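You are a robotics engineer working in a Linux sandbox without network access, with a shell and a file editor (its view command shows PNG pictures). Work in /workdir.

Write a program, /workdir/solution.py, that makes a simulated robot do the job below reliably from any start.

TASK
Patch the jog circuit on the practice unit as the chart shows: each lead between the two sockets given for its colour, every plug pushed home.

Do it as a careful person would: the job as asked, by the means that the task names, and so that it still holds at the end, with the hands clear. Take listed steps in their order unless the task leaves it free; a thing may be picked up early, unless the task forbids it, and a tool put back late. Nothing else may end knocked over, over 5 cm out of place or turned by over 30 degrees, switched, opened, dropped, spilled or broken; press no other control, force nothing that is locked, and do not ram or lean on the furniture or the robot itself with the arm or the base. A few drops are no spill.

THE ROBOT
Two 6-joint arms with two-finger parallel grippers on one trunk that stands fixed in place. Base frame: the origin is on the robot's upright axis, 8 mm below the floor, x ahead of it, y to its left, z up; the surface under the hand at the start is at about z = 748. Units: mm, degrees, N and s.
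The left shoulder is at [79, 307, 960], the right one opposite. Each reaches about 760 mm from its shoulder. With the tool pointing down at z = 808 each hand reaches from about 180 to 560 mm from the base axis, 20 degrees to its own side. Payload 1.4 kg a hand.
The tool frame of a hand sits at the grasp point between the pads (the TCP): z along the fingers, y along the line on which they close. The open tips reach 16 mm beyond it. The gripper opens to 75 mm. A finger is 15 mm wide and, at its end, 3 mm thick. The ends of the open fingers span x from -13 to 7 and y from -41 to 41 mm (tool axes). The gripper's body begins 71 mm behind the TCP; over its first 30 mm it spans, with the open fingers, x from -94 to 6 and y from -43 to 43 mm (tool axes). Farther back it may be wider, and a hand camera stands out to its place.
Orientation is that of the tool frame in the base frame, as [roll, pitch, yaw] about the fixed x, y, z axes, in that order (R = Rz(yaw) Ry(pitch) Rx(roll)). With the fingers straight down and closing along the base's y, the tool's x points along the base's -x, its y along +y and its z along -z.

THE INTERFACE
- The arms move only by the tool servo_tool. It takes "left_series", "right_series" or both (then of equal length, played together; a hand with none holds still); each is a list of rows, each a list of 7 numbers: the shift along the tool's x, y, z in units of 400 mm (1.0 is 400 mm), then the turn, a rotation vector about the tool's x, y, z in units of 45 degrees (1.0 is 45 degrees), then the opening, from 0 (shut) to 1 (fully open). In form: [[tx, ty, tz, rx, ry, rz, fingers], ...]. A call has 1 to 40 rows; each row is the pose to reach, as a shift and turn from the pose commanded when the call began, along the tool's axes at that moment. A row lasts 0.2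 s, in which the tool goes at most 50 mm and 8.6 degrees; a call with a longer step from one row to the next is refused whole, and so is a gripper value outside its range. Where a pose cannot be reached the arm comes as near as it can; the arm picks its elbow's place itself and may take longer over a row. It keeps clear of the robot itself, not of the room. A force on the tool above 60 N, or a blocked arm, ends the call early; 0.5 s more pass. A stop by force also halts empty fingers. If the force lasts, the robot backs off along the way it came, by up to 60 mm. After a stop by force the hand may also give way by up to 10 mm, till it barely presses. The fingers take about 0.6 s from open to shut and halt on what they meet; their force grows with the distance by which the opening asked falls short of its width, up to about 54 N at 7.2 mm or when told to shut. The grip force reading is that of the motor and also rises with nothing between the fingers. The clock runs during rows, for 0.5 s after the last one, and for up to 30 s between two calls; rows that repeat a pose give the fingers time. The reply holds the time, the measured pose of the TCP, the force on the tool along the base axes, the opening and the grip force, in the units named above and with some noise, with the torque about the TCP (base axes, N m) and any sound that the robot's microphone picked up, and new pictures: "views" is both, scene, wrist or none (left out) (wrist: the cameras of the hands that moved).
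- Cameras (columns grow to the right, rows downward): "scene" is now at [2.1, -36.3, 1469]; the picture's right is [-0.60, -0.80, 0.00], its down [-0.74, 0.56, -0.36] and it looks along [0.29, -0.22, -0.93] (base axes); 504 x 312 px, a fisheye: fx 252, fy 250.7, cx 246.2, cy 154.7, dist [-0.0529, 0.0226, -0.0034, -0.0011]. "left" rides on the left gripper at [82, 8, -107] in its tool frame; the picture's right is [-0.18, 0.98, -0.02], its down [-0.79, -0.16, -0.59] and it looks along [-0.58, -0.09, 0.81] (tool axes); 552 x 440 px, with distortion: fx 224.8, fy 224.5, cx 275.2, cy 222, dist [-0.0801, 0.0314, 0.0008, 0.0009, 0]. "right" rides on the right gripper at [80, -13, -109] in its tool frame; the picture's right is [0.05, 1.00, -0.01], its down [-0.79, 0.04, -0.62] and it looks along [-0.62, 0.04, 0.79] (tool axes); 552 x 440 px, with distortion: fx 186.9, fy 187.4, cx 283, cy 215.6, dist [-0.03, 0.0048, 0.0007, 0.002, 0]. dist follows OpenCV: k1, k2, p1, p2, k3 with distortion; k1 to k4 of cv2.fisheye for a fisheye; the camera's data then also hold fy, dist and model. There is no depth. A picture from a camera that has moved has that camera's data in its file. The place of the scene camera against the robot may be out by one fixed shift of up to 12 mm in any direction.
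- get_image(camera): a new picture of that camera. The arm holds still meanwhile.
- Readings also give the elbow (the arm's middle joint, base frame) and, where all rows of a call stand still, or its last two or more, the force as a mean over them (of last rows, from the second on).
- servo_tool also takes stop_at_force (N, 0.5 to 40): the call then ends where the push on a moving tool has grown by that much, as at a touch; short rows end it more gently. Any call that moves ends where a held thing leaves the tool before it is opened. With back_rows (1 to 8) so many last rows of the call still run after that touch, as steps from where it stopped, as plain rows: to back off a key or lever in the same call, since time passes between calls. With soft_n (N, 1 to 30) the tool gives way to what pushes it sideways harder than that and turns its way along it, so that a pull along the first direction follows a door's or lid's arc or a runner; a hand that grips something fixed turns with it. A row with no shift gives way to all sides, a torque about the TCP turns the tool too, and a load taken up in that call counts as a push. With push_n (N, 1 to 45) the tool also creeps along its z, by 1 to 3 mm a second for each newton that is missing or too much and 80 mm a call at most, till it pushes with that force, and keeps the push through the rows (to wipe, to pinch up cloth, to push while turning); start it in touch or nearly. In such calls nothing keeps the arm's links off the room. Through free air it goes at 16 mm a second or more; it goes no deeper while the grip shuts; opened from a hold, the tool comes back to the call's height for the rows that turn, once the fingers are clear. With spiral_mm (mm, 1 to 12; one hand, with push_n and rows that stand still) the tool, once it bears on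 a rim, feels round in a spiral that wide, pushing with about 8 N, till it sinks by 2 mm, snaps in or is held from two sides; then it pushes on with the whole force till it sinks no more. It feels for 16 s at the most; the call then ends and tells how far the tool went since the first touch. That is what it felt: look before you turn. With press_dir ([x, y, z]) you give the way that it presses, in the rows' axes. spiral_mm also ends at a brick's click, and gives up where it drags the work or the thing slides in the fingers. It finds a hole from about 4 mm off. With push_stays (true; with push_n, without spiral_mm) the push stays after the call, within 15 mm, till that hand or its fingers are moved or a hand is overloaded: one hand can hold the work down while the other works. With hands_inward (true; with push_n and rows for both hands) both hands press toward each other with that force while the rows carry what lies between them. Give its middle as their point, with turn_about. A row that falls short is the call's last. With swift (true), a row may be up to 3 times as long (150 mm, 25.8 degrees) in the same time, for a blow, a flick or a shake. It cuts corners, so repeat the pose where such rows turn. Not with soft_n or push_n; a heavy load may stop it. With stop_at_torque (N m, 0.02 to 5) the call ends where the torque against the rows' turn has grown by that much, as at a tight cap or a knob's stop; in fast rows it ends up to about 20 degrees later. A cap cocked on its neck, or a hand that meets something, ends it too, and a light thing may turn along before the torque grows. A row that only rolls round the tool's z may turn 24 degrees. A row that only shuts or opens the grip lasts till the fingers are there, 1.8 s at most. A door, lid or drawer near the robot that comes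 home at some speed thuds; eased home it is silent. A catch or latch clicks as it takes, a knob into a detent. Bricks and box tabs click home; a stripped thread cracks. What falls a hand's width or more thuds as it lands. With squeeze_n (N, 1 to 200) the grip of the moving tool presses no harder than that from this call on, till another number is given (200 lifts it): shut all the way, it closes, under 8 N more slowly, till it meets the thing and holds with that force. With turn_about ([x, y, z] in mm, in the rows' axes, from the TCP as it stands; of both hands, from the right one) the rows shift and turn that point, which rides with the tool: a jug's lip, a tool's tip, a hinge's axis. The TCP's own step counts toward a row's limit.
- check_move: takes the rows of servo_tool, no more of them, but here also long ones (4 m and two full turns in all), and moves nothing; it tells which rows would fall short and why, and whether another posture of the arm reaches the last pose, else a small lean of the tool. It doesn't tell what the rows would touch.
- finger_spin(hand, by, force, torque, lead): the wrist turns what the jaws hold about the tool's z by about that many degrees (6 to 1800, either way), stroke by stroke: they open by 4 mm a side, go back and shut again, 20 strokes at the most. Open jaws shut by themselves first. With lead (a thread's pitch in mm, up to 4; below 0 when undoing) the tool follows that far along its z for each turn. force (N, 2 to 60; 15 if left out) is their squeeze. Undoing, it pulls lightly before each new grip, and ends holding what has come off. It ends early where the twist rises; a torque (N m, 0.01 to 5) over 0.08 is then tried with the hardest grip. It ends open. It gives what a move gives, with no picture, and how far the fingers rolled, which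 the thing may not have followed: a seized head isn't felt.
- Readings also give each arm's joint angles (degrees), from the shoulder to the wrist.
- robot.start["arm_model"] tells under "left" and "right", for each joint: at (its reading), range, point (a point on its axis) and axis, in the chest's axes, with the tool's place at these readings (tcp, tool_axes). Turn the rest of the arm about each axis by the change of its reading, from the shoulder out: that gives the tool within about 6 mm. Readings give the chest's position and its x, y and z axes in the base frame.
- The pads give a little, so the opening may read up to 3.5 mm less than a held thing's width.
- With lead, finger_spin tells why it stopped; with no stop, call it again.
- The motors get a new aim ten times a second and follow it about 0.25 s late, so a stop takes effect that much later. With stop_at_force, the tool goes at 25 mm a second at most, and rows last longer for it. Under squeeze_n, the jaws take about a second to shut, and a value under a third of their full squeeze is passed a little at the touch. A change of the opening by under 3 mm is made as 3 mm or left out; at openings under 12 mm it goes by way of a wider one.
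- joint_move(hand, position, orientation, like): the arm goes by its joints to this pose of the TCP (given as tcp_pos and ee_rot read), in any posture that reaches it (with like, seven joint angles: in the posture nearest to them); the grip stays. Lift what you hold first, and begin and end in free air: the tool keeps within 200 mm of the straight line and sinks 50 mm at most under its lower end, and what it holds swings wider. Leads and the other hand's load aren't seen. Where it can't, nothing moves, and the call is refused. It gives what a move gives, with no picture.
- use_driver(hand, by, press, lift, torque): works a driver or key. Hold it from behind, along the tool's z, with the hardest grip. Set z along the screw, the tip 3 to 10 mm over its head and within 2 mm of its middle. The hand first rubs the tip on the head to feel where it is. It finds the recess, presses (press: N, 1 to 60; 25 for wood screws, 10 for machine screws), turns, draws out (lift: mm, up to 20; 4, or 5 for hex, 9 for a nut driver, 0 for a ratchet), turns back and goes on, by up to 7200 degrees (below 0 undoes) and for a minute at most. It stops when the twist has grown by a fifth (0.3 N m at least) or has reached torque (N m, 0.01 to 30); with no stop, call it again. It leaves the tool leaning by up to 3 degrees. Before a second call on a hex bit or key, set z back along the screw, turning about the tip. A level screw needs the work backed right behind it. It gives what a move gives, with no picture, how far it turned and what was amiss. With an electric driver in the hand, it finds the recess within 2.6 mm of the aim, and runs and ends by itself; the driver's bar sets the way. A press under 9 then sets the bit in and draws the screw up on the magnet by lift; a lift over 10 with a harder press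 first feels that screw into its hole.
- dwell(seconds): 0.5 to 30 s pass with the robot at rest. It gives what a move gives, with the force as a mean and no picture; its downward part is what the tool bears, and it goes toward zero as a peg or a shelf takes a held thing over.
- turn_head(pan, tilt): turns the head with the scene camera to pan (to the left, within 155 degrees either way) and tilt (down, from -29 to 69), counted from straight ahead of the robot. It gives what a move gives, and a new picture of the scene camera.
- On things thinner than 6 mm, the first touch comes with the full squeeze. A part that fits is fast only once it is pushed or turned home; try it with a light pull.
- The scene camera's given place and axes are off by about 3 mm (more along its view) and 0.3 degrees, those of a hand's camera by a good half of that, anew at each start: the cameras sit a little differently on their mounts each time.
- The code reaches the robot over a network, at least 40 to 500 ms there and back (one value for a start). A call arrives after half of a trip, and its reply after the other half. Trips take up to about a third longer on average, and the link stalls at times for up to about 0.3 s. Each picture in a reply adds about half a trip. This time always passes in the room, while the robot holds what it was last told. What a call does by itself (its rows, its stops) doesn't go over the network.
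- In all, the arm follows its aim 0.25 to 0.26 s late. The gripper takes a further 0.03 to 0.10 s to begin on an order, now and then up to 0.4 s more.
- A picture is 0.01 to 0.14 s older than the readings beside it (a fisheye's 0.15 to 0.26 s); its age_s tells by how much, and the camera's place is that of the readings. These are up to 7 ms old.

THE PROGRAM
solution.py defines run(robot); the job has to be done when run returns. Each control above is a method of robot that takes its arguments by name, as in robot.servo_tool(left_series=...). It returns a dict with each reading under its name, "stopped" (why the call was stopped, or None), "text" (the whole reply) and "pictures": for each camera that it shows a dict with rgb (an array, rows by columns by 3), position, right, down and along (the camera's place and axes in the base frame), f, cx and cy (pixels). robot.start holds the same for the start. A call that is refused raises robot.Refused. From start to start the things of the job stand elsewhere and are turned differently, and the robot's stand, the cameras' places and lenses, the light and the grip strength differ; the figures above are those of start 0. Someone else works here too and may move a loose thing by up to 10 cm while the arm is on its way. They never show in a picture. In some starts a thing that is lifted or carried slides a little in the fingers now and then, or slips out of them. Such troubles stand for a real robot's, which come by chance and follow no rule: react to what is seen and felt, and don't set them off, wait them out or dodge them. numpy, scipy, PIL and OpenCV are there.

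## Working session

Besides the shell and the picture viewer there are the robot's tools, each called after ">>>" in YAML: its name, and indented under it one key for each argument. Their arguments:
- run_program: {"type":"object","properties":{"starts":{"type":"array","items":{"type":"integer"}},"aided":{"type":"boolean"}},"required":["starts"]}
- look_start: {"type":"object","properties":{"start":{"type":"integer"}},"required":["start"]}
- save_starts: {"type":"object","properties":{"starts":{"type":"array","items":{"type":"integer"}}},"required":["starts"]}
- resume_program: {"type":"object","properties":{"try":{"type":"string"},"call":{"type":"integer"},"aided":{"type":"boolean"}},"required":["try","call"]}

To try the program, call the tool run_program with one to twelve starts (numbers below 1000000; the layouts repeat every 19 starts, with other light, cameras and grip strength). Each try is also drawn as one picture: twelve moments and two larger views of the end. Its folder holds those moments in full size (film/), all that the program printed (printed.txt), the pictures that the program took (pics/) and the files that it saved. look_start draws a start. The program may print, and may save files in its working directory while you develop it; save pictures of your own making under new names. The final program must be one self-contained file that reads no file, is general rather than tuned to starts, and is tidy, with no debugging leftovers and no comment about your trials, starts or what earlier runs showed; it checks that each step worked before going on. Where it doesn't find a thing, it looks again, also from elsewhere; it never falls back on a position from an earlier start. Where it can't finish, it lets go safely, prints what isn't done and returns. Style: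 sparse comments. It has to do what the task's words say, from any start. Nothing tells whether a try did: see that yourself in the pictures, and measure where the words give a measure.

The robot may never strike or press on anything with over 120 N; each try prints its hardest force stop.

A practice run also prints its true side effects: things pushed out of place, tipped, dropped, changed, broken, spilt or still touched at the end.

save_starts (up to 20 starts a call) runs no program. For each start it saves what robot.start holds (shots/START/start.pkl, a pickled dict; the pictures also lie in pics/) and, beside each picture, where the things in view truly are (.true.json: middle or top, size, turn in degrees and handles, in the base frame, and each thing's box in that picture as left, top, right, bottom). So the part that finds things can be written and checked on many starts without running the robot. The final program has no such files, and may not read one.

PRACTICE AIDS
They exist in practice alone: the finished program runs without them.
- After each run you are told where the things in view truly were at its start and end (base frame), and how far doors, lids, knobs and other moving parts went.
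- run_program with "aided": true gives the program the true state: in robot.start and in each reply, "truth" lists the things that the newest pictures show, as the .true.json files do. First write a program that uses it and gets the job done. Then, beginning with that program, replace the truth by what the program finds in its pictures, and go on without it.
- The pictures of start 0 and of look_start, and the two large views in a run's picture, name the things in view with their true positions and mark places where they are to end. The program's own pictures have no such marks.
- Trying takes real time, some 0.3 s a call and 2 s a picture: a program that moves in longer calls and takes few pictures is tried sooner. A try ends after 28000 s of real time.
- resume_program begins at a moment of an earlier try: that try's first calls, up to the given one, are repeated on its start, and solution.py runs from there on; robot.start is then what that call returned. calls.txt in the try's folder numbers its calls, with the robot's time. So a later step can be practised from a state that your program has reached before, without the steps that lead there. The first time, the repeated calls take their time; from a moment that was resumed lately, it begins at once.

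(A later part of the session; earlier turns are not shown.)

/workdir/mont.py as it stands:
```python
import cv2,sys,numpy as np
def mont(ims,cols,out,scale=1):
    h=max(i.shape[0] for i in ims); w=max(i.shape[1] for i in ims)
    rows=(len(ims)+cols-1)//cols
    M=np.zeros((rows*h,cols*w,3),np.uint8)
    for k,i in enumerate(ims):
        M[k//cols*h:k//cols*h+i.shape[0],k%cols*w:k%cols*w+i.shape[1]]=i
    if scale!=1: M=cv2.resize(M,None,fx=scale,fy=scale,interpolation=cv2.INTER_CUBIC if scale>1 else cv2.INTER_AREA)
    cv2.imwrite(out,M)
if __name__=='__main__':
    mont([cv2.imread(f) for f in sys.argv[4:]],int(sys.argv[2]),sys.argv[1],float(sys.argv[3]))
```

```bash
cd /workdir; cat src/10_base.py src/15_dev.py src/20_face.py
```

```text
"""Patch the jog circuit: read the chart, then plug each lead into its two sockets."""
import base64
import itertools
import zlib

import cv2
import numpy as np
from scipy import ndimage
from scipy.optimize import least_squares
from scipy.spatial.transform import Rotation

SIDES = ("left", "right")
HUES = {"red": 355, "yellow": 50, "green": 145, "blue": 222}
UP = np.array([0.0, 0.0, 1.0])

# The unit and the plugs, in lengths where the socket pitch is 40; their true scale is measured.
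# Unit frame: origin under the middle of the socket face, x into the unit, y to the left, z up.
SOCKETS = np.array([[0.0, 180 - 40 * k, 52.5] for k in range(10)])
UNIT_HALF, UNIT_DEPTH, UNIT_HEIGHT = 208.0, 126.0, 94.0
BARREL_RADIUS, BARREL_HALF, RELIEF_END, PIN_END = 6.35, 18.0, -28.0, 33.5
# The words printed on the face: a 400 x 81 bitmap whose top row is 88.5 above the bench.
LETTERING = (
@LETTERING@
)

# The hand in tool axes; a finger's y counts outward from its pad.
FINGERTIP = np.array([7.0, 0.0, 16.0])
FINGER_PARTS = [
    np.array([[x, y, z] for x, t, z in part for y in (0, t)], float) for part in (
        [(7, 3, 16), (-8, 3, 16), (7, 7, 2), (-21, 7, 2)],
        [(7, 7, 2), (-21, 7, 2), (4, 20, -25), (-45, 20, -25)],
        [(4, 20, -25), (-45, 20, -25), (0, 31, -52), (-94, 31, -52), (0, 31, -71), (-94, 31, -71)])]


class Trouble(Exception):
    """A step did not work out."""


def frame(position=(0, 0, 0), rotation=None):
    T = np.eye(4)
    T[:3, 3] = position
    if rotation is not None:
        T[:3, :3] = rotation
    return T


def turn(vector):
    return cv2.Rodrigues(np.radians(np.asarray(vector, float)))[0]


def turn_vector(rotation):
    return Rotation.from_matrix(rotation).as_rotvec(degrees=True)


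def nudge(step):
    return frame(step[:3], turn(step[3:]))


def difference(A, B):
    """The step, in A's axes, that leads from frame A to frame B."""
    D = np.linalg.inv(A) @ B
    return np.r_[D[:3, 3], turn_vector(D[:3, :3])]


def apply(T, points):
    return np.asarray(points, float) @ T[:3, :3].T + T[:3, 3]


def unapply(T, points):
    return (np.asarray(points, float) - T[:3, 3]) @ T[:3, :3]


def shifted(T, shift):
    return frame(T[:3, 3] + shift, T[:3, :3])


def heading(yaw, pitch=0.0):
    """Axes whose x points along the given yaw, raised by pitch."""
    return turn([0, 0, yaw]) @ turn([0, -pitch, 0])


def hand_axes(yaw, tilt):
    """Fingers down, swung forward by tilt; the camera trails behind the yaw direction."""
    return heading(yaw, tilt) @ np.diag([-1.0, 1.0, -1.0])


def yaw_of(vector):
    return float(np.degrees(np.arctan2(vector[1], vector[0])))


def wrap(angle):
    return (angle + 180) % 360 - 180


def corners(low, high):
    return np.array(list(itertools.product(*zip(low, high))), float)


def disc(radius):
    return cv2.getStructuringElement(cv2.MORPH_ELLIPSE, (2 * int(radius) + 1,) * 2)


def finger_parts(width):
    return [(part + [0, width / 2, 0]) * [1, side, 1] for part in FINGER_PARTS for side in (-1, 1)]


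class View:
    """A picture with its lens and its pose."""

    def __init__(self, picture):
        self.rgb = np.asarray(picture["rgb"], np.float32)
        self.grey = self.rgb.mean(-1)
        u, _, v = np.linalg.svd(np.array([picture["right"], picture["down"], picture["along"]], float).T)
        self.pose = frame(picture["position"], u @ v)
        self.focal = np.array([picture["f"], picture.get("fy", picture["f"])], float)
        self.centre = np.array([picture["cx"], picture["cy"]], float)
        self.dist = np.r_[picture.get("dist", []), np.zeros(5)][:5]
        self.fisheye = picture.get("model") == "fisheye"
        self.clear = np.zeros(self.grey.shape, np.uint8)
        self.clear[2:-2, 2:-2] = 1

    def lens(self, points):
        x, y, z = np.moveaxis(points, -1, 0)
        d = self.dist
        if self.fisheye:
            r = np.hypot(x, y) + 1e-9
            t = np.arctan2(r, z)
            k = t * np.polyval([d[3], d[2], d[1], d[0], 1], t * t) / r
            return np.stack([x * k, y * k], -1) * self.focal + self.centre
        z = np.maximum(z, 1e-3)
        x, y = x / z, y / z
        r = x * x + y * y
        k = 1 + d[0] * r + d[1] * r * r + d[4] * r ** 3
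        bent = np.stack([x * k + 2 * d[2] * x * y + d[3] * (r + 2 * x * x),
                         y * k + 2 * d[3] * x * y + d[2] * (r + 2 * y * y)], -1)
        valid = (r < 4.5) & (1 + 3 * d[0] * r + 5 * d[1] * r * r > 0.2)
        return np.where(valid[..., None], bent * self.focal + self.centre, -999.0)

    def pixels(self, points):
        return self.lens(unapply(self.pose, points))

    def sample(self, points, *images):
        """The given images at the places where a grid of base points appears."""
        at = self.pixels(points).astype(np.float32)
        return [cv2.remap(image, at, None, cv2.INTER_LINEAR) for image in images]

    def cover(self, solids, margin=0):
        """The pixels on which the given convex solids appear."""
        mask = np.zeros(self.grey.shape, np.uint8)
        for solid in solids:
            at = self.pixels(solid)
            at = at[at[:, 0] > -900]
            if len(at) > 2:
                cv2.fillConvexPoly(mask, cv2.convexHull((at * 8).astype(np.int32)), 1, shift=3)
        return cv2.dilate(mask, disc(margin)) > 0


NOW = [0, 0, None]  # DEV
np.set_printoptions(precision=1, suppress=True, linewidth=200)  # DEV
def dbg(*a):  # DEV
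    print('[%d %.0fs]' % (NOW[0], NOW[1]), *[round(float(x), 2) if isinstance(x, (float, np.floating)) else x for x in a])  # DEV
class Face:
    """Finds a camera's pose from the sockets and words on the unit's face."""
    MARGIN = 50

    def __init__(self):
        m = self.MARGIN
        words = np.unpackbits(np.frombuffer(zlib.decompress(base64.b64decode(LETTERING)), np.uint8))
        y, z = np.meshgrid(199.5 + m - np.arange(400 + 2 * m), 88.5 + m - np.arange(81 + 2 * m))
        self.grid = np.stack([0 * y, y, z], -1)
        reach = np.min([np.hypot(y - s[1], z - s[2]) for s in SOCKETS], 0)
        ink = np.pad(words.reshape(81, 400), m) + np.clip(9.8 - reach, 0, 1)
        self.image = (1 - 0.8 * ink).astype(np.float32)
        self.patches = [(m + top, m + bottom, m + 40 * k + inset, m + 40 * k + 40 - inset)
                        for top, bottom, inset in ((1, 22, 4), (23, 50, 6), (59, 81, 1)) for k in range(10)]

    def flatten(self, view, camera):
        """The picture laid onto the face, for a camera pose in the unit's frame and lengths."""
        at = view.lens(unapply(camera, self.grid)).astype(np.float32)
        return (cv2.remap(view.grey, at, None, cv2.INTER_CUBIC),
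                cv2.remap(view.clear, at, None, cv2.INTER_NEAREST), at)

    def blurred(self, at, top, bottom, left, right):
        row, col = (top + bottom) // 2, (left + right) // 2
        steps = np.array([at[row, col + 1] - at[row, col], at[row + 1, col] - at[row, col]])
        spread = np.clip(0.7 * np.linalg.norm(np.linalg.pinv(steps), axis=0), 0.5, 6)
        piece = cv2.GaussianBlur(self.image[top - 12:bottom + 12, left - 12:right + 12], (0, 0),
                                 sigmaX=float(spread[0]), sigmaY=float(spread[1]))
        return piece[12:-12, 12:-12]

    def slide(self, view, camera, reach):
        """Shifts the camera along the face to where the whole print fits best."""
        m = self.MARGIN
        flat, clear, at = self.flatten(view, camera)
        paper = cv2.blur(cv2.morphologyEx(cv2.blur(flat, (3, 3)), cv2.MORPH_CLOSE, disc(12)), (5, 5))
        ink = np.clip(flat / (paper + 2), 0.3, 1)
        weight = clear.astype(np.float32)
        ink = (ink - cv2.blur(ink * weight, (25, 25)) / (cv2.blur(weight, (25, 25)) + 1e-3)) * weight
        model = cv2.GaussianBlur(self.image, (0, 0), 3.0 if view.fisheye else 1.5)
        model = (model - cv2.blur(model, (25, 25)))[m:-m, m:-m]
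        edge = m - reach
        match = cv2.matchTemplate(cv2.GaussianBlur(ink, (0, 0), 1.2)[edge:-edge, edge:-edge], model,
                                  cv2.TM_CCORR_NORMED)
        _, score, _, (col, row) = cv2.minMaxLoc(np.nan_to_num(match))
        return shifted(camera, [0, col - reach, row - reach]), score

    def matches(self, view, camera, reach):
        flat, clear, at = self.flatten(view, camera)
        points, seen = [], []
        for top, bottom, left, right in self.patches:
            free = np.flatnonzero(clear[top:bottom, left:right].all(0))
            if len(free) < 20 or free[-1] - free[0] >= len(free):
                continue
            left, right = left + free[0], left + free[-1] + 1
            match = cv2.matchTemplate(flat[top - reach:bottom + reach, left - reach:right + reach],
                                      self.blurred(at, top, bottom, left, right), cv2.TM_CCOEFF_NORMED)
            _, score, _, (col, row) = cv2.minMaxLoc(match)
            if score < 0.78 or min(row, col) == 0 or max(row, col) == 2 * reach:
                continue
            fine = [(a - c) / (2 * (a + c - 2 * b) - 1e-9)
                    for a, b, c in (match[row, col - 1:col + 2], match[row - 1:row + 2, col])]
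            point = self.grid[(top + bottom) // 2, (left + right) // 2]
            points.append(point - [0.4 * (abs(point[2] - SOCKETS[0, 2]) < 5), 0, 0])
            seen.append(point - [0, col + fine[0] - reach, row + fine[1] - reach])
        points, seen = np.reshape(points, (-1, 3)), np.reshape(seen, (-1, 3))
        return points, view.lens(unapply(camera, seen))

    def locate(self, view, camera, reach):
        """The refined camera pose and its covariance, or None if too little of the face shows."""
        if camera[0, 3] > -40:
            return None
        if reach:
            camera, _ = self.slide(view, camera, reach)
        loose = np.array([15, 15, 15, 4, 4, 4])
        for patch_reach in (7, 4, 2):
            points, seen = self.matches(view, camera, patch_reach)
            if len(points) < 6:
                return None

            def misfit(step):
                return np.r_[(view.lens(unapply(camera @ nudge(step), points)) - seen).ravel() / 0.2, step / loose]

            fit = least_squares(misfit, np.zeros(6), loss="soft_l1", x_scale=loose)
            fit = least_squares(misfit, fit.x, loss="cauchy", f_scale=2, x_scale=loose)
            camera = camera @ nudge(fit.x)
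        good = np.hypot(*fit.fun[:-6].reshape(-1, 2).T) < 4
        words = abs(points[:, 2] - SOCKETS[0, 2]) > 5
        if good.sum() < 6 or good.mean() < 0.6 or (good & words).sum() < 4:
            return None
        self.last = (int(good.sum()), len(good), float(np.sqrt(np.mean(fit.fun[:-6] ** 2)) * .2))  # DEV
        return camera, np.linalg.inv(fit.jac.T @ fit.jac + np.diag(1.0 / loose ** 2))

    def search(self, view, bench):
        """The unit's frame and scale from its row of sockets in a head picture, or None."""
        x, y = np.meshgrid(np.arange(60.0, 860, 2), np.arange(-840.0, 840, 2), indexing="ij")
        grey, = view.sample(np.stack([x, y, 0 * x + bench + SOCKETS[0, 2]], -1), view.grey)
        dark = cv2.GaussianBlur(np.log(grey + 20), (0, 0), 7) - cv2.GaussianBlur(np.log(grey + 20), (0, 0), 2)
        spots = np.argwhere((dark == ndimage.maximum_filter(dark, 5)) & (dark > 0.05))
        rows = (spots[:, None] - spots[None]) * 2
        length = np.linalg.norm(rows, axis=-1)
        first, last = np.nonzero((length > 295) & (length < 410) & (rows[..., 1] > 0))
        if not len(first):
            return None
        along = np.linspace(spots[first], spots[last], 19).round().astype(int)
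        beat = dark[along[..., 0], along[..., 1]]
        beat = np.sort(np.minimum(beat[:-1:2], beat[2::2]) - beat[1::2], 0)[1:7].mean(0)
        best = (0.55, None)
        for k in np.argsort(-beat)[:25]:
            middle = (spots[first[k]] + spots[last[k]]) + [x[0, 0], y[0, 0]]
            scale = length[first[k], last[k]] / 360
            unit = frame([*middle, bench], heading(yaw_of(rows[first[k], last[k]]) - 90))
            camera = np.linalg.inv(unit) @ view.pose
            camera[:3, 3] /= scale
            if camera[0, 3] < -150:
                slid, score = self.slide(view, camera, 48)
                if score > best[0]:
                    best = (score, (unit @ frame([0, (camera - slid)[1, 3] * scale, 0]), scale))
        dbg('search score', best[0])  # DEV
        return best[1]
```

```bash
cd /workdir; cat src/25_plug.py src/30_arm.py
```

```text
def outline_distance(outline, pixels):
    """Signed distance of pixels from the convex hull of some picture points."""
    hull = outline[cv2.convexHull(outline.astype(np.float32), returnPoints=False).ravel()]
    edges = np.roll(hull, -1, 0) - hull
    normals = edges[:, ::-1] * [1, -1] / (np.linalg.norm(edges, axis=1, keepdims=True) + 1e-9)
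    return (pixels @ normals.T - (hull * normals).sum(1)).max(1)


def soft_inside(distance, blur):
    return 1 / (1 + np.exp(np.clip(distance / blur, -30, 30)))


def fingertip_offset(view, tool, width, side):
    """How many pixels a fingertip lies from where it is expected, or None if it isn't seen cleanly."""
    wedge = np.array([[7, .3, 16], [7, 2.9, 16], [-8, .3, 16], [7, 7, -6], [-29, 0, -6], [-29, 7, -6]])
    outline = view.pixels(apply(tool, (wedge + [0, width / 2, 0]) * [1, side, 1]))
    guess = np.array([0, 0, 1.5])
    for reach in (12, 8):
        cols, rows = np.meshgrid(np.arange(-reach, reach + 1), np.arange(3 - reach, reach + 1))
        pixels = np.c_[cols.ravel(), rows.ravel()] + (outline[:2].mean(0) + guess[:2]).round().astype(int)
        grey = view.grey[pixels[:, 1], pixels[:, 0]]
        grey = (grey - grey.mean()) / (grey.std() + 1)

        def misfit(x):
            dark = soft_inside(outline_distance(outline + x[:2], pixels), x[2])
            return grey + (dark - dark.mean()) / (dark.std() + 1e-6)

        fit = least_squares(misfit, guess, bounds=([-10, -10, 0.3], [10, 10, 2]))
        guess = fit.x
    return guess[:2] if fit.fun.std() < 0.25 else None


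def ring(x, radius):
    angles = np.linspace(0, 2 * np.pi, 16, endpoint=False)
    return np.c_[np.full(16, x), radius * np.cos(angles), radius * np.sin(angles)]


# Plug frame: origin in the middle of the barrel, x toward the pin.
BARREL = np.r_[ring(BARREL_HALF, BARREL_RADIUS), ring(-11, BARREL_RADIUS + 0.2), ring(-BARREL_HALF, 5.6)]
RELIEF = np.r_[ring(0, 4.5), ring(-BARREL_HALF, 3.8), ring(RELIEF_END, 2.5)]
CORD = np.r_[ring(0, 1.8), ring(RELIEF_END - 22, 1.8)]


def colour_maps(view, bench_colour):
    """For each lead colour, how much of it each pixel has beyond the bench's own colour."""
    relative = (view.rgb + 6) / (bench_colour + 6).astype(np.float32)
    hue, saturation, _ = np.moveaxis(cv2.cvtColor(cv2.GaussianBlur(relative, (0, 0), 0.7), cv2.COLOR_RGB2HSV), -1, 0)
    strength = np.ptp(relative, axis=-1) / np.sqrt(relative.max(-1) + 0.1)
    maps = {}
    for colour, centre in HUES.items():
        gate = np.clip(((34 if colour in ("red", "yellow") else 44) - abs(wrap(hue - centre))) / 10, 0, 1)
        vivid = cv2.dilate(((gate > 0.5) & (saturation > 0.38)).astype(np.uint8), disc(2))
        maps[colour] = strength * gate * np.maximum(vivid, np.clip((saturation - 0.15) / 0.25, 0, 1))
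    return maps


class Outline:
    """Compares a plug pose with the coloured pixels around it in one picture."""

    def __init__(self, view, colour, plug, scale, margin=5.0):
        self.view, self.scale = view, scale
        solids = [apply(plug, part * scale) for part in (BARREL, RELIEF)]
        self.zoom = view.focal[0] / max(unapply(view.pose, plug[:3, 3])[2], 40)
        near = view.cover(solids, max(3, margin * self.zoom))
        rows, cols = np.nonzero(near & (view.open > 0))
        self.pixels = np.c_[cols, rows].astype(float)
        self.visible = len(rows) / max(near.sum(), 1) * (view.pixels(solids[0]).min() > 0)
        amount = view.colours[colour][rows, cols]
        self.level = max(np.percentile(amount, 85), 0.25) if len(rows) else 1
        self.seen = np.clip((amount / self.level - 0.15) / 0.7, 0, 1)

    def drawn(self, plug, blur=0.45):
        return soft_inside(np.min([outline_distance(self.view.pixels(apply(plug, part * self.scale)), self.pixels)
                                   for part in (BARREL, RELIEF, CORD)], 0), blur)

    def misfit(self, plug, blur=0.45):
        return self.drawn(plug, blur) - self.seen

    def overlap(self, plug):
        drawn = self.drawn(plug)
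        return np.minimum(drawn, self.seen).sum() / max(np.maximum(drawn, self.seen).sum(), 1)


def moved_plug(plug, step):
    """The plug shifted along its own axes, then turned by a yaw and a pitch."""
    return plug @ frame(step[:3], heading(step[3], step[4]))


def fit_plug(views, colour, plug, scale, doubt):
    """Fits a plug to the pictures, each of its five freedoms held by its doubt; gives pose and overlap."""
    step, doubt = np.zeros(5), np.array(doubt, float)
    for margin, blur in ((7, 1.2), (4, 0.45)):
        outlines = [Outline(view, colour, moved_plug(plug, step), scale, margin) for view in views]
        outlines = [outline for outline in outlines if len(outline.seen) > 40]
        if not outlines:
            return plug, 0.0

        def misfit(x):
            return np.concatenate([*(o.misfit(moved_plug(plug, x), blur) / 0.6 for o in outlines), x / doubt])

        step = least_squares(misfit, step, x_scale=[1, 1, 1, 3, 3], max_nfev=15, ftol=1e-4).x
    return moved_plug(plug, step), min(o.overlap(moved_plug(plug, step)) for o in outlines)


class Arm:
    """One arm's kinematics, and how its true pose differs from its readings."""
    JOINTS = [0, 1, 3, 4, 5, 6]
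    # Joint offsets, sag per N m, then shift and turn of the camera on its bracket.
    DOUBT = np.array([1, 1, 1, 2, 2, 2, .001, .12, .12, .8, .8, .001, 2, 2, 2, .2, .2, .2])

    def __init__(self, side, start):
        self.side = side
        model = start["arm_model"][side]
        chest = frame(start["chest position"], np.array(start["chest axes"], float).T)
        self.rest = np.array(model["at"])[self.JOINTS]
        self.range = np.array(model["range"])[self.JOINTS]
        self.points = apply(chest, np.array(model["point"])[self.JOINTS])
        axes = np.array(model["axis"])[self.JOINTS] @ chest[:3, :3].T
        self.axes = axes / np.linalg.norm(axes, axis=1, keepdims=True)
        self.tool = chest @ frame(model["tcp"], Rotation.from_matrix(np.array(model["tool_axes"]).T).as_matrix())
        tool, p, axes = self.chain([0, 0, 90, 0, 90, 0])
        wrist = np.r_[p[4, :2], p[5, 2]]
        self.base = np.r_[p[0, :2], p[1, 2]]
        self.wrist = unapply(tool, wrist)
        self.links = [np.linalg.norm(b - a) for a, b in zip([self.base, *p[1:4]], [*p[1:4], wrist])]
        self.crank = np.arctan2(p[3, 2] - p[2, 2], p[3, 0] - p[2, 0])
        self.signs = np.sign([axes[0, 2], axes[4, 2], axes[5, 0]])
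        self.errors = np.zeros(len(self.DOUBT))
        self.take_readings(start)
        self.command = self.read
        self.opening = self.width
        self.bracket = None

    def take_readings(self, reply):
        rotation = Rotation.from_euler("xyz", reply[self.side + "_ee_rot"], degrees=True).as_matrix()
        self.read = frame(reply[self.side + "_tcp_pos"], rotation)
        self.width = reply[self.side + "_grip_width"]
        self.force = np.array(reply.get(self.side + "_mean force", reply[self.side + "_contact_force"]), float)

    def chain(self, angles):
        """The tool frame, and a point on and the direction of each joint's axis."""
        T, points, axes = np.eye(4), [], []
        for point, axis, angle in zip(self.points, self.axes, np.asarray(angles) - self.rest):
            points.append(apply(T, point))
            axes.append(T[:3, :3] @ axis)
            R = turn(axis * angle)
            T = T @ frame(point - R @ point, R)
        return T @ self.tool, np.array(points), np.array(axes)

    def solve(self, T):
        offset, upper, fore, hand = self.links
        wrist = apply(T, self.wrist) - self.base
        swing = np.arctan2(wrist[1], wrist[0])
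        x, _, z = (turn([0, 0, -np.degrees(swing)]) @ T[:3, :3]).T
        dip = np.arctan2(-z[2], z[0])
        out = np.hypot(wrist[0], wrist[1]) - offset - hand * np.cos(dip)
        high = wrist[2] + hand * np.sin(dip)
        bend = np.arccos(np.clip((out ** 2 + high ** 2 - upper ** 2 - fore ** 2) / (2 * upper * fore), -1, 1))
        lean = np.arctan2(out, high) - np.arctan2(fore * np.sin(bend), upper + fore * np.cos(bend))
        elbow = bend + self.crank
        unrolled = -np.array([np.sin(dip), 0, np.cos(dip)])
        roll = np.arctan2(np.linalg.det([unrolled, x, z]), unrolled @ x)
        return np.degrees([self.signs[0] * swing, lean, elbow, dip - lean - elbow + np.pi / 2,
                           np.pi / 2 + self.signs[1] * np.arcsin(np.clip(z[1], -1, 1)), self.signs[2] * roll])

    def leeway(self, T):
        """How many degrees the tightest joint has left at this pose."""
        angles = self.solve(T)
        return min((angles - self.range[:, 0]).min(), (self.range[:, 1] - angles).min(), angles[2] - 25)

    def slack(self, angles, errors):
        tool, p, axes = self.chain(angles)
        centres = np.array([p[1], (p[1] + p[2]) / 2, (p[2] + p[3]) / 2, (p[3] + p[4]) / 2, p[5],
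                            apply(tool, [-40, 0, -70])])
        weights = np.array([0, 14, 10, 4.5, 4, 7]) / 1000
        levers = np.array([weights[i:] @ (centres[i:] - p[i]) for i in range(6)])
        return errors[:6] + errors[6:12] * (levers[:, 0] * axes[:, 1] - levers[:, 1] * axes[:, 0])

    def true(self, read, errors=None):
        angles = self.solve(read)
        moved = self.chain(angles + self.slack(angles, self.errors if errors is None else errors))[0]
        return read @ np.linalg.inv(self.chain(angles)[0]) @ moved

    def reading_for(self, T):
        read = T
        for _ in range(3):
            read = read @ np.linalg.inv(self.true(read)) @ T
        return read

    def mount(self, errors=None):
        errors = self.errors if errors is None else errors
        return frame(self.bracket[:3, 3] + errors[12:15], turn(errors[15:18]) @ self.bracket[:3, :3])
```

```bash
cd /workdir; cat src/40_cell.py; cat e1.py
```

```text
class Cell:
    """The robot at the bench: moves the hands, and keeps the unit's place and the arms' errors up to date."""
    UNIT_DOUBT = np.array([20, 20, 14, 2.5, 0.035])

    def __init__(self, robot):
        self.robot = robot
        self.face = Face()
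        self.arms = {side: Arm(side, robot.start) for side in SIDES}
        self.state = np.r_[0, 0, 742, 0, 1, np.zeros(2 * len(Arm.DOUBT))]
        self.doubt = np.diag(np.r_[self.UNIT_DOUBT, Arm.DOUBT, Arm.DOUBT] ** 2)
        self.slots = {side: 5 + k * len(Arm.DOUBT) + np.arange(len(Arm.DOUBT)) for k, side in enumerate(SIDES)}
        self.tip_sightings = dict.fromkeys(SIDES, 0)
        self.bench_colour = {}
        self.dice = np.random.default_rng(0)

    @property
    def unit(self):
        return frame(self.state[:3], heading(self.state[3]))

    @property
    def bench(self):
        return self.state[2]

    @property
    def yaw(self):
        return self.state[3]

    @property
    def scale(self):
        return self.state[4]

    def linearise(self, arm, misfit):
        base = misfit(self.state)
        slope = np.zeros((len(base), len(self.state)))
        for i in [*range(5), *self.slots[arm.side]]:
            slope[:, i] = (misfit(self.state + 1e-3 * (np.arange(len(self.state)) == i)) - base) / 1e-3
        return base, slope

    def learn(self, arm, misfit, noise, limit):
        """One Kalman step toward misfit(state) = 0, unless that is more surprising than the limit."""
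        base, slope = self.linearise(arm, misfit)
        weight = np.linalg.inv(slope @ self.doubt @ slope.T + noise)
        self.last_surprise = (base, base @ weight @ base)  # DEV
        if base @ weight @ base > limit:
            return False
        gain = self.doubt @ slope.T @ weight
        self.state = self.state - gain @ base
        keep = np.eye(len(self.state)) - gain @ slope
        self.doubt = keep @ self.doubt @ keep.T + gain @ noise @ gain.T
        for side, slots in self.slots.items():
            self.arms[side].errors = self.state[slots]
        return True

    def sight_tips(self, arm, view):
        offsets = [fingertip_offset(view, view.tool, arm.width, side) for side in (-1, 1)]
        if any(offset is None for offset in offsets):
            return
        tips = np.array([[7, side * (arm.width / 2 + 1.5), 14] for side in (-1, 1)])
        seen = view.lens(unapply(arm.mount(), tips)) + offsets

        def misfit(state):
            return (view.lens(unapply(arm.mount(state[self.slots[arm.side]]), tips)) - seen).ravel()

        self.tip_sightings[arm.side] += self.learn(arm, misfit, np.eye(4) * 0.4 ** 2, 30)
        dbg('tips', arm.side, arm.width, *self.last_surprise, arm.errors[12:15])  # DEV

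    def sight_face(self, arm, view, read):
        """Updates the estimates from the face; gives the camera's pose as the face shows it, or None."""
        def camera(state):
            errors = state[self.slots[arm.side]]
            T = np.linalg.inv(frame(state[:3], heading(state[3]))) @ arm.true(read, errors) @ arm.mount(errors)
            return frame(T[:3, 3] / state[4], T[:3, :3])

        expected = camera(self.state)
        shown, = view.sample(apply(self.unit, SOCKETS * self.scale)[None], view.clear)
        if expected[0, 3] > -50 or shown.sum() < 2:
            return None
        _, slope = self.linearise(arm, lambda state: difference(expected, camera(state)))
        spread = slope @ self.doubt @ slope.T
        found = self.face.locate(view, expected, 0) if np.trace(spread) < 25 else None
        if found is None:
            steps = self.dice.multivariate_normal(np.zeros(6), spread / 2 + np.diag([16, 16, 16, 1, 1, 1]), 24)
            tries = [self.face.slide(view, expected @ nudge(step), 48) for step in [np.zeros(6), *steps]]
            best, score = max(tries, key=lambda t: t[1])
            found = self.face.locate(view, best, 0) if score > 0.3 else None
        if found is None:
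            return None
        seen, noise = found
        play = np.diag([0.7, 0.7, 0.7, 0.25, 0.25, 0.25]) ** 2

        def misfit(state):
            return difference(seen, camera(state))

        if not self.learn(arm, misfit, noise + play, 45):
            dbg('SURPRISE', *self.last_surprise, self.face.last)  # DEV
            if np.trace(noise[:3, :3]) > 9:
                return None
            self.doubt[[0, 1, 3], [0, 1, 3]] += [100, 100, 9]
            self.learn(arm, misfit, noise + 4 * play, np.inf)
        dbg('face', arm.side, self.face.last[:2], *self.last_surprise, self.state[:4], 1000 * self.scale)  # DEV
        pull = noise @ np.linalg.inv(noise + 4 * play) @ misfit(self.state)
        seen = seen @ nudge(pull)
        return self.unit @ frame(seen[:3, 3] * self.scale, seen[:3, :3])

    def look(self, arm, reply=None):
        """A picture from a hand, placed as exactly as what it shows allows."""
        if reply is None or arm.side not in reply["pictures"]:
            reply = self.robot.get_image(camera=arm.side)
        view = View(reply["pictures"][arm.side])
        if arm.bracket is None:
            arm.bracket = np.linalg.inv(arm.read) @ view.pose
        read = view.pose @ np.linalg.inv(arm.bracket)

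        def place(tool):
            view.tool, view.pose = tool, tool @ arm.mount()

        place(arm.true(read))
        if self.tip_sightings[arm.side] < 6 and arm.opening > 25:
            self.sight_tips(arm, view)
            place(arm.true(read))
        hand = [apply(view.tool, part) for part in (*finger_parts(arm.width), corners([-98, -45, -95], [4, 45, -56]))]
        view.open = view.clear * ~view.cover(hand)
        view.clear = view.clear * ~view.cover(hand, 2)
        self.tint(view, arm.side)
        view.clear[cv2.dilate((np.max(list(view.colours.values()), 0) > 0.3).astype(np.uint8), disc(1)) > 0] = 0
        seen = self.sight_face(arm, view, read)
        view.anchored = seen is not None
        place(seen @ np.linalg.inv(arm.mount()) if view.anchored else arm.true(read))
        view.drift = view.tool @ np.linalg.inv(arm.true(read))
        return view

    def tint(self, view, camera):
        x, y = np.meshgrid(np.arange(-110.0, -15, 4), np.arange(-220.0, 220, 4))
        rgb, clear = view.sample(apply(self.unit, np.stack([x, y, 0 * x], -1)), view.rgb, view.clear)
        if clear.mean() > 0.25:
            self.bench_colour[camera] = np.median(rgb[clear > 0], 0)
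        view.colours = colour_maps(view, self.bench_colour.get(camera, np.percentile(view.rgb, 75, axis=(0, 1))))

    def call(self, name, **arguments):
        reply = getattr(self.robot, name)(**arguments)
        for arm in self.arms.values():
            if arm.side + "_tcp_pos" in reply:
                arm.take_readings(reply)
        return reply

    def rows(self, arm, targets, speed):
        """Rows that lead from the commanded pose through the given read poses."""
        poses = [arm.command]
        for target in targets:
            start = poses[-1]
            step = difference(start, target)
            count = int(max(np.linalg.norm(step[:3]) / (speed / 5), np.linalg.norm(step[3:]) / 8)) + 1
            poses += [start @ nudge(step * k / count) for k in range(1, count + 1)]
        return poses[1:]

    def play(self, arm, poses, views="none", **options):
        rows = [[*(difference(arm.command, pose) / [400, 400, 400, 45, 45, 45]).tolist(),
                 float(np.clip(arm.opening / 75, 0, 1))] for pose in poses]
        reply = self.call("servo_tool", **{arm.side + "_series": rows}, views=views, **options)
        arm.command = poses[-1]
        reply["short"] = bool(reply["stopped"]) or "out of reach" in reply["text"]
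        if reply["short"] or "push_n" in options:
            arm.command = arm.read
            dbg('short', reply['stopped'], [l for l in reply['text'].split('\n') if not l.startswith(('left_', 'right_', 'chest', 'head', 'time')) and 'joints allow' not in l])  # DEV
        return reply

    def move(self, arm, *targets, speed=150, rest=1, views="none", **options):
        """Takes the hand through the given true poses."""
        poses = self.rows(arm, [arm.reading_for(target) for target in targets], speed)
        poses += poses[-1:] * rest
        while True:
            reply = self.play(arm, poses[:40], views if len(poses) <= 40 else "none", **options)
            poses = poses[40:]
            if not poses or reply["short"]:
                return reply

    def grip(self, arm, opening, views="none", **options):
        arm.opening = opening
        return self.play(arm, [arm.command] * 2, views, **options)

    def park(self, arm):
        sign = np.sign(arm.base[1])
        now = arm.true(arm.read)
        high = shifted(now, UP * max(0, self.bench + 230 - now[2, 3]))
        home = frame(arm.base + [170, 170 * sign, 0], hand_axes(45 * sign, 10))
        home[2, 3] = self.bench + 250
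        self.move(arm, high, home, speed=220, rest=0)

    def find_unit(self):
        for pan, tilt in ((0, 52), (35, 52), (-35, 52), (15, 62), (-15, 42), (65, 55), (-65, 55)):
            view = View(self.call("turn_head", pan=pan, tilt=tilt)["pictures"]["scene"])
            found = self.face.search(view, self.bench)
            if found:
                self.state[:5] = [*found[0][:3, 3], yaw_of(found[0][:3, 0]), found[1]]
                dbg('unit', self.state[:4], self.scale)  # DEV
                return view
        raise Trouble("the practice unit was not found")


def truth(name):
    return [t for t in NOW[2] if t['name'].startswith(name)]
def run(robot):
    c=Cell(robot); L=c.arms['left']; R=c.arms['right']
    for a in (L,R): c.park(a)
    c.find_unit()
    def up(x,y,z,yaw,tilt): return c.unit@frame([x,y,z],hand_axes(yaw,tilt))
    for p in [(-110,160,190,-10,25),(-130,120,110,0,5),(-50,-60,120,0,45),(-50,160,120,0,45)]:
        v=c.look(L,c.move(L,up(*p),views='wrist'))
    plug=frame([361,360,c.bench+6.3],heading(95))
    tilt=30
    def grasp(plug,back,lift):
        R_=hand_axes(yaw_of(plug[:3,0]),tilt); tip=apply(plug,[-17-back,0,0]); tip[2]=c.bench+lift
        return frame(tip-R_@FINGERTIP,R_)
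    L.opening=34
    c.move(L,up(-90,220,130,45,30),grasp(plug,0,110))
    for lift in(45,18):
        v=c.look(L,c.move(L,grasp(plug,0,lift),views='wrist'))
        plug,o=fit_plug([v],'yellow',plug,c.scale,[10,10,.3,20,1]); dbg('plug',plug[:3,3],yaw_of(plug[:3,0]),o)
    for lift in(6,3,1,-1,-3,0):
        r=c.move(L,grasp(plug,0,lift),speed=25,rest=2); dbg(lift,apply(L.true(L.read),FINGERTIP)[2]-c.bench,L.force)
    v=c.look(L)
    r=c.grip(L,0,views='wrist'); dbg(L.width,r['left_grip_force'],L.force)
    v=c.look(L,r)
    held=np.linalg.inv(v.tool)@plug
    p2,o=fit_plug([v],'yellow',plug,c.scale,[10,10,.3,20,1]); dbg('plug',p2[:3,3],yaw_of(p2[:3,0]),o)
    held=np.linalg.inv(v.tool)@p2
    def check(v):
        p,o=fit_plug([v],'yellow',v.tool@held,c.scale,[5,3,2,5,10]); dbg('held',difference(v.tool@held,p),o,held[:3,3],truth('yellow practice plug'))
    v=c.look(L,c.move(L,grasp(plug,0,110),views='both')); check(v)
    def at(k,d): return c.unit@frame(SOCKETS[k]*c.scale-[PIN_END*c.scale+d,0,0])@np.linalg.inv(held)
    k=3
    c.move(L,up(-90,180,120,45,30),shifted(at(k,40),[0,0,50]),views='scene')
    v=c.look(L,c.move(L,at(k,15),views='both')); check(v)
    for i in range(2):
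        v=c.look(L,c.move(L,np.linalg.inv(v.drift)@at(k,4),views='wrist',speed=40)); check(v)
        dbg('pin',unapply(c.unit,apply(v.tool@held,[PIN_END*c.scale,0,0]))-SOCKETS[k]*c.scale)
    c.move(R,up(-100,-250,200,40,40),up(-40,-40,130,75,55),views='wrist')
    D=np.linalg.inv(v.drift)
    for d in (1,-2,-5,-8,-11,-14,-17,-20,-24,-28):
        r=c.move(L,D@at(k,d),speed=15,rest=2,views='wrist' if d in(-5,-14,-28) else 'none')
        dbg(d,unapply(c.unit,apply(v.drift@L.true(L.read)@held,[PIN_END*c.scale,0,0]))-SOCKETS[k]*c.scale,L.force,r['left_ft_torque'],[l for l in r['text'].split('\n') if 'sound' in l or 'heard' in l])
        if d in(-5,-14,-28): robot.get_image(camera='right'); dbg(truth('yellow practice plug'),truth('practice unit'))
        if r['short']: break
    c.move(L,D@at(k,-17),speed=15)
    c.grip(L,26,views='wrist')
    c.move(L,shifted(at(k,0),[0,0,40]),views='both'); robot.get_image(camera='right'); dbg(truth('yellow practice plug'),truth('practice unit'))
```

```bash
cd /workdir; cat runs/005*/printed.txt; ls runs/005*/ runs/005*/pics; cat runs/005*/calls.txt | cut -c1-200
```

```text
[3 6s] search score 0.94
[3 6s] unit [451.  115.  742.   -0.3] 0.97
[4 8s] face left (29, 29) [11.9 -6.2  3.3 -0.9  0.6  0.8] 0.8 [449.3 124.7 735.9  -0.4] 969.43
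[5 11s] tips left 74.9 [-6.6 -0.9 -3.9 -1. ] 5.5 [ 2.1 -3.2 -2.4]
[5 11s] face left (18, 18) [-0.9 -2.   0.   0.1 -0.1 -0. ] 0.68 [447.3 120.2 735.7  -0.3] 981.8
[6 14s] face left (30, 30) [-1.3  0.4 -0.2 -0.3  0.2 -0.7] 2.3 [447.1 119.9 733.9  -0.5] 983.93
[7 16s] face left (25, 25) [ 0.  -0.6 -0.3  0.1 -0.1  0.2] 0.8 [447.7 119.6 733.5  -0.5] 985.28
[9 22s] tips left 34.6 [-0.5 -0.1  0.2 -0.1] 1.57 [ 2.4 -3.2 -2.6]
[9 22s] plug [358.3 348.  739.4] 94.0 0.92
[10 23s] tips left 34.6 [-0.4  0.1  0.2 -0. ] 1.18 [ 2.5 -3.2 -2.8]
[10 23s] plug [358.2 345.9 739.2] 93.45 0.92
[11 26s] 6 6.38 [0.2 0.5 1.8]
[12 27s] 3 3.48 [-1.1  0.6  1.9]
[13 28s] 1 1.98 [0.1 0.2 1.9]
[14 29s] -1 -0.52 [-2.   0.7  1.8]
[15 31s] -3 -1.72 [-3.1  0.9  4.8]
[16 32s] 0 -0.62 [ 0.7  0.7 -2. ]
[18 34s] 11.8 50.0 [ 2.4 -0.1 -0.9]
[18 34s] plug [357.3 345.7 739.2] 93.05 0.74
[19 35s] face left (6, 6) [ 0.3 -0.6 -0.  -0.1 -0.2  0.2] 1.07 [447.8 119.1 733.7  -0.5] 986.59
[19 35s] held [ 6.5  0.  -2.2  0.  -0.5  0.6] 0.71 [-10.8   0.5  19.3] [{'name': 'yellow practice plug', 'centre': [360.0, 360.0, 847.0], 'size': [13.0, 13.0, 49.0], 'yaw': 4.0, 'tilt': 90, 'foot_top_z': [840.0, 853.0]}, {'name': 'yellow practice plug', 'centre': [416.0, 364.0, 739.0], 'size': [13.0, 13.0, 49.0], 'yaw': 5.0, 'tilt': 90, 'foot_top_z': [730.0, 748.0]}]
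[21 40s] face left (23, 23) [-0.3  0.3 -0.2  0.1  0.2 -0.1] 0.93 [447.8 119.1 734.   -0.5] 986.54
[21 40s] held [ 6.8  0.2 -1.7  0.  -1.7  0.7] 0.67 [-10.8   0.5  19.3] [{'name': 'yellow practice plug', 'centre': [416.0, 182.0, 785.0], 'size': [13.0, 13.0, 49.0], 'yaw': -90.0, 'tilt': 93, 'foot_top_z': [777.0, 792.0]}, {'name': 'yellow practice plug', 'centre': [399.0, 334.0, 739.0], 'size': [13.0, 13.0, 49.0], 'yaw': -25.0, 'tilt': 90, 'foot_top_z': [732.0, 745.0]}]
[22 42s] face left (23, 23) [ 0.3 -0.5  0.1  0.   0.1 -0.1] 0.72 [447.9 119.2 733.8  -0.5] 986.63
[22 42s] held [ 7.3  0.3 -1.9  0.  -2.2  1.1] 0.68 [-10.8   0.5  19.3] [{'name': 'yellow practice plug', 'centre': [428.0, 181.0, 785.0], 'size': [13.0, 13.0, 49.0], 'yaw': -90.0, 'tilt': 94, 'foot_top_z': [777.0, 793.0]}, {'name': 'yellow practice plug', 'centre': [390.0, 324.0, 739.0], 'size': [13.0, 13.0, 49.0], 'yaw': -36.0, 'tilt': 90, 'foot_top_z': [730.0, 748.0]}]
[22 42s] pin [-3.8  0.3  0.2]
[23 44s] face left (23, 23) [ 0.2 -0.4  0.1  0.   0.1 -0.1] 0.52 [447.9 119.2 733.7  -0.5] 986.69
[23 44s] held [ 7.3  0.3 -1.9  0.  -2.   1.1] 0.68 [-10.8   0.5  19.3] [{'name': 'yellow practice plug', 'centre': [428.0, 181.0, 785.0], 'size': [13.0, 13.0, 49.0], 'yaw': -90.0, 'tilt': 94, 'foot_top_z': [777.0, 793.0]}, {'name': 'yellow practice plug', 'centre': [390.0, 324.0, 739.0], 'size': [13.0, 13.0, 49.0], 'yaw': -36.0, 'tilt': 90, 'foot_top_z': [730.0, 748.0]}]
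[23 44s] pin [-3.9  0.3  0.2]
[25 50s] 1 [-1.6  0.7  0.3] [-2.3  0.9  0.5] [0.0, -0.04, 0.0] []
[26 52s] -2 [-1.1  0.9 -0.3] [-9.   1.1  6.4] [0.0, -0.3, 0.04] []
[27 53s] -5 [-0.6  1.3 -1.4] [-9.4  0.7  7.6] [-0.04, -0.34, 0.05] []
[28 53s] [{'name': 'yellow practice plug', 'centre': [431.0, 182.0, 784.0], 'size': [13.0, 13.0, 49.0], 'yaw': -90.0, 'tilt': 94, 'foot_top_z': [776.0, 792.0]}, {'name': 'yellow practice plug', 'centre': [390.0, 324.0, 739.0], 'size': [13.0, 13.0, 49.0], 'yaw': -36.0, 'tilt': 90, 'foot_top_z': [730.0, 748.0]}] [{'name': 'practice unit', 'centre': [515.0, 123.0, 794.0], 'size': [409.0, 124.0, 124.0], 'yaw': -90.0, 'tilt': 0, 'foot_top_z': [732.0, 856.0]}]
[29 55s] -8 [ 0.2  1.1 -1.8] [-8.6  0.4  6. ] [0.06, -0.15, 0.01] []
[30 56s] -11 [ 0.7  1.2 -2.9] [-10.2   0.7   8.1] [0.03, -0.3, 0.06] []
[31 58s] -14 [ 1.1  1.4 -4.8] [-11.2   1.6   8.7] [-0.02, -0.41, 0.01] []
[32 58s] [{'name': 'yellow practice plug', 'centre': [432.0, 182.0, 783.0], 'size': [13.0, 13.0, 49.0], 'yaw': -90.0, 'tilt': 97, 'foot_top_z': [774.0, 793.0]}, {'name': 'yellow practice plug', 'centre': [390.0, 324.0, 739.0], 'size': [13.0, 13.0, 49.0], 'yaw': -36.0, 'tilt': 90, 'foot_top_z': [730.0, 748.0]}] [{'name': 'practice unit', 'centre': [515.0, 123.0, 794.0], 'size': [409.0, 124.0, 124.0], 'yaw': -90.0, 'tilt': 0, 'foot_top_z': [732.0, 856.0]}]
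[33 60s] -17 [ 1.6  1.2 -7.1] [-12.    1.    7.7] [-0.03, -0.36, 0.03] []
[34 61s] -20 [ 2.2  1.6 -8.6] [-11.1   0.4   7. ] [0.04, -0.32, 0.03] []
[35 63s] -24 [  2.8   1.6 -10.6] [-13.    0.5   8.6] [0.01, -0.29, 0.04] []
[36 64s] -28 [  3.5   1.7 -12.5] [-13.7   0.7   7.4] [0.0, -0.34, -0.01] []
[37 64s] [{'name': 'yellow practice plug', 'centre': [433.0, 182.0, 780.0], 'size': [13.0, 13.0, 49.0], 'yaw': -91.0, 'tilt': 105, 'foot_top_z': [768.0, 793.0]}, {'name': 'yellow practice plug', 'centre': [390.0, 324.0, 739.0], 'size': [13.0, 13.0, 49.0], 'yaw': -36.0, 'tilt': 90, 'foot_top_z': [730.0, 748.0]}] [{'name': 'practice unit', 'centre': [515.0, 123.0, 794.0], 'size': [409.0, 124.0, 124.0], 'yaw': -90.0, 'tilt': 0, 'foot_top_z': [732.0, 856.0]}]
[41 69s] [{'name': 'yellow practice plug', 'centre': [433.0, 182.0, 780.0], 'size': [13.0, 13.0, 49.0], 'yaw': -91.0, 'tilt': 107, 'foot_top_z': [766.0, 793.0]}, {'name': 'yellow practice plug', 'centre': [390.0, 324.0, 739.0], 'size': [13.0, 13.0, 49.0], 'yaw': -36.0, 'tilt': 90, 'foot_top_z': [730.0, 748.0]}] [{'name': 'practice unit', 'centre': [515.0, 123.0, 794.0], 'size': [409.0, 124.0, 124.0], 'yaw': -90.0, 'tilt': 0, 'foot_top_z': [732.0, 856.0]}]
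runs/005_start3/:
calls.txt
film
film.png
log.pkl
pics
printed.txt
solution.py

runs/005_start3/pics:
000_left.json
000_left.png
000_right.json
000_right.png
000_scene.json
000_scene.png
003_scene.json
003_scene.png
004_left.json
004_left.png
005_left.json
005_left.png
007_left.json
007_left.png
008_left.json
008_left.png
011_left.json
011_left.png
013_left.json
013_left.png
022_left.json
022_left.png
023_left.json
023_left.png
024_left.json
024_left.png
024_scene.json
024_scene.png
025_scene.json
025_scene.png
026_left.json
026_left.png
026_scene.json
026_scene.png
027_left.json
027_left.png
028_left.json
028_left.png
029_right.json
029_right.png
033_left.json
033_left.png
034_right.json
034_right.png
038_left.json
038_left.png
039_right.json
039_right.png
044_left.json
044_left.png
045_right.json
045_right.png
047_left.json
047_left.png
049_left.json
049_left.png
049_scene.json
049_scene.png
050_right.json
050_right.png
1 2.0 s servo_tool
2 4.1 s servo_tool
3 5.5 s turn_head
4 8.4 s servo_tool
5 10.9 s servo_tool
6 13.5 s servo_tool
7 16.5 s servo_tool
8 20.3 s servo_tool
9 21.8 s servo_tool
10 23.4 s servo_tool
11 25.6 s servo_tool
12 26.9 s servo_tool
13 28.1 s servo_tool
14 29.4 s servo_tool
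15 30.6 s servo_tool
16 31.9 s servo_tool
17 32.0 s get_image
18 33.5 s servo_tool
19 35.3 s servo_tool
20 39.1 s servo_tool
21 40.5 s servo_tool
22 42.2 s servo_tool
23 43.5 s servo_tool
24 48.9 s servo_tool
25 50.4 s servo_tool
26 51.9 s servo_tool
27 53.3 s servo_tool
28 53.5 s get_image
29 55.0 s servo_tool
30 56.5 s servo_tool
31 58.0 s servo_tool
32 58.2 s get_image
33 59.7 s servo_tool
34 61.1 s servo_tool
35 62.6 s servo_tool
36 64.1 s servo_tool
37 64.3 s get_image
38 66.0 s servo_tool
39 67.3 s servo_tool
40 68.6 s servo_tool
41 68.9 s get_image
```

```bash
cd /workdir; P=runs/005_start3/pics; python3 mont.py v/m.png 3 1 $P/013_left.png $P/023_left.png $P/028_left.png $P/029_right.png $P/045_right.png $P/050_right.png $P/044_left.png $P/047_left.png $P/049_left.png
```

```text
(no output)
```

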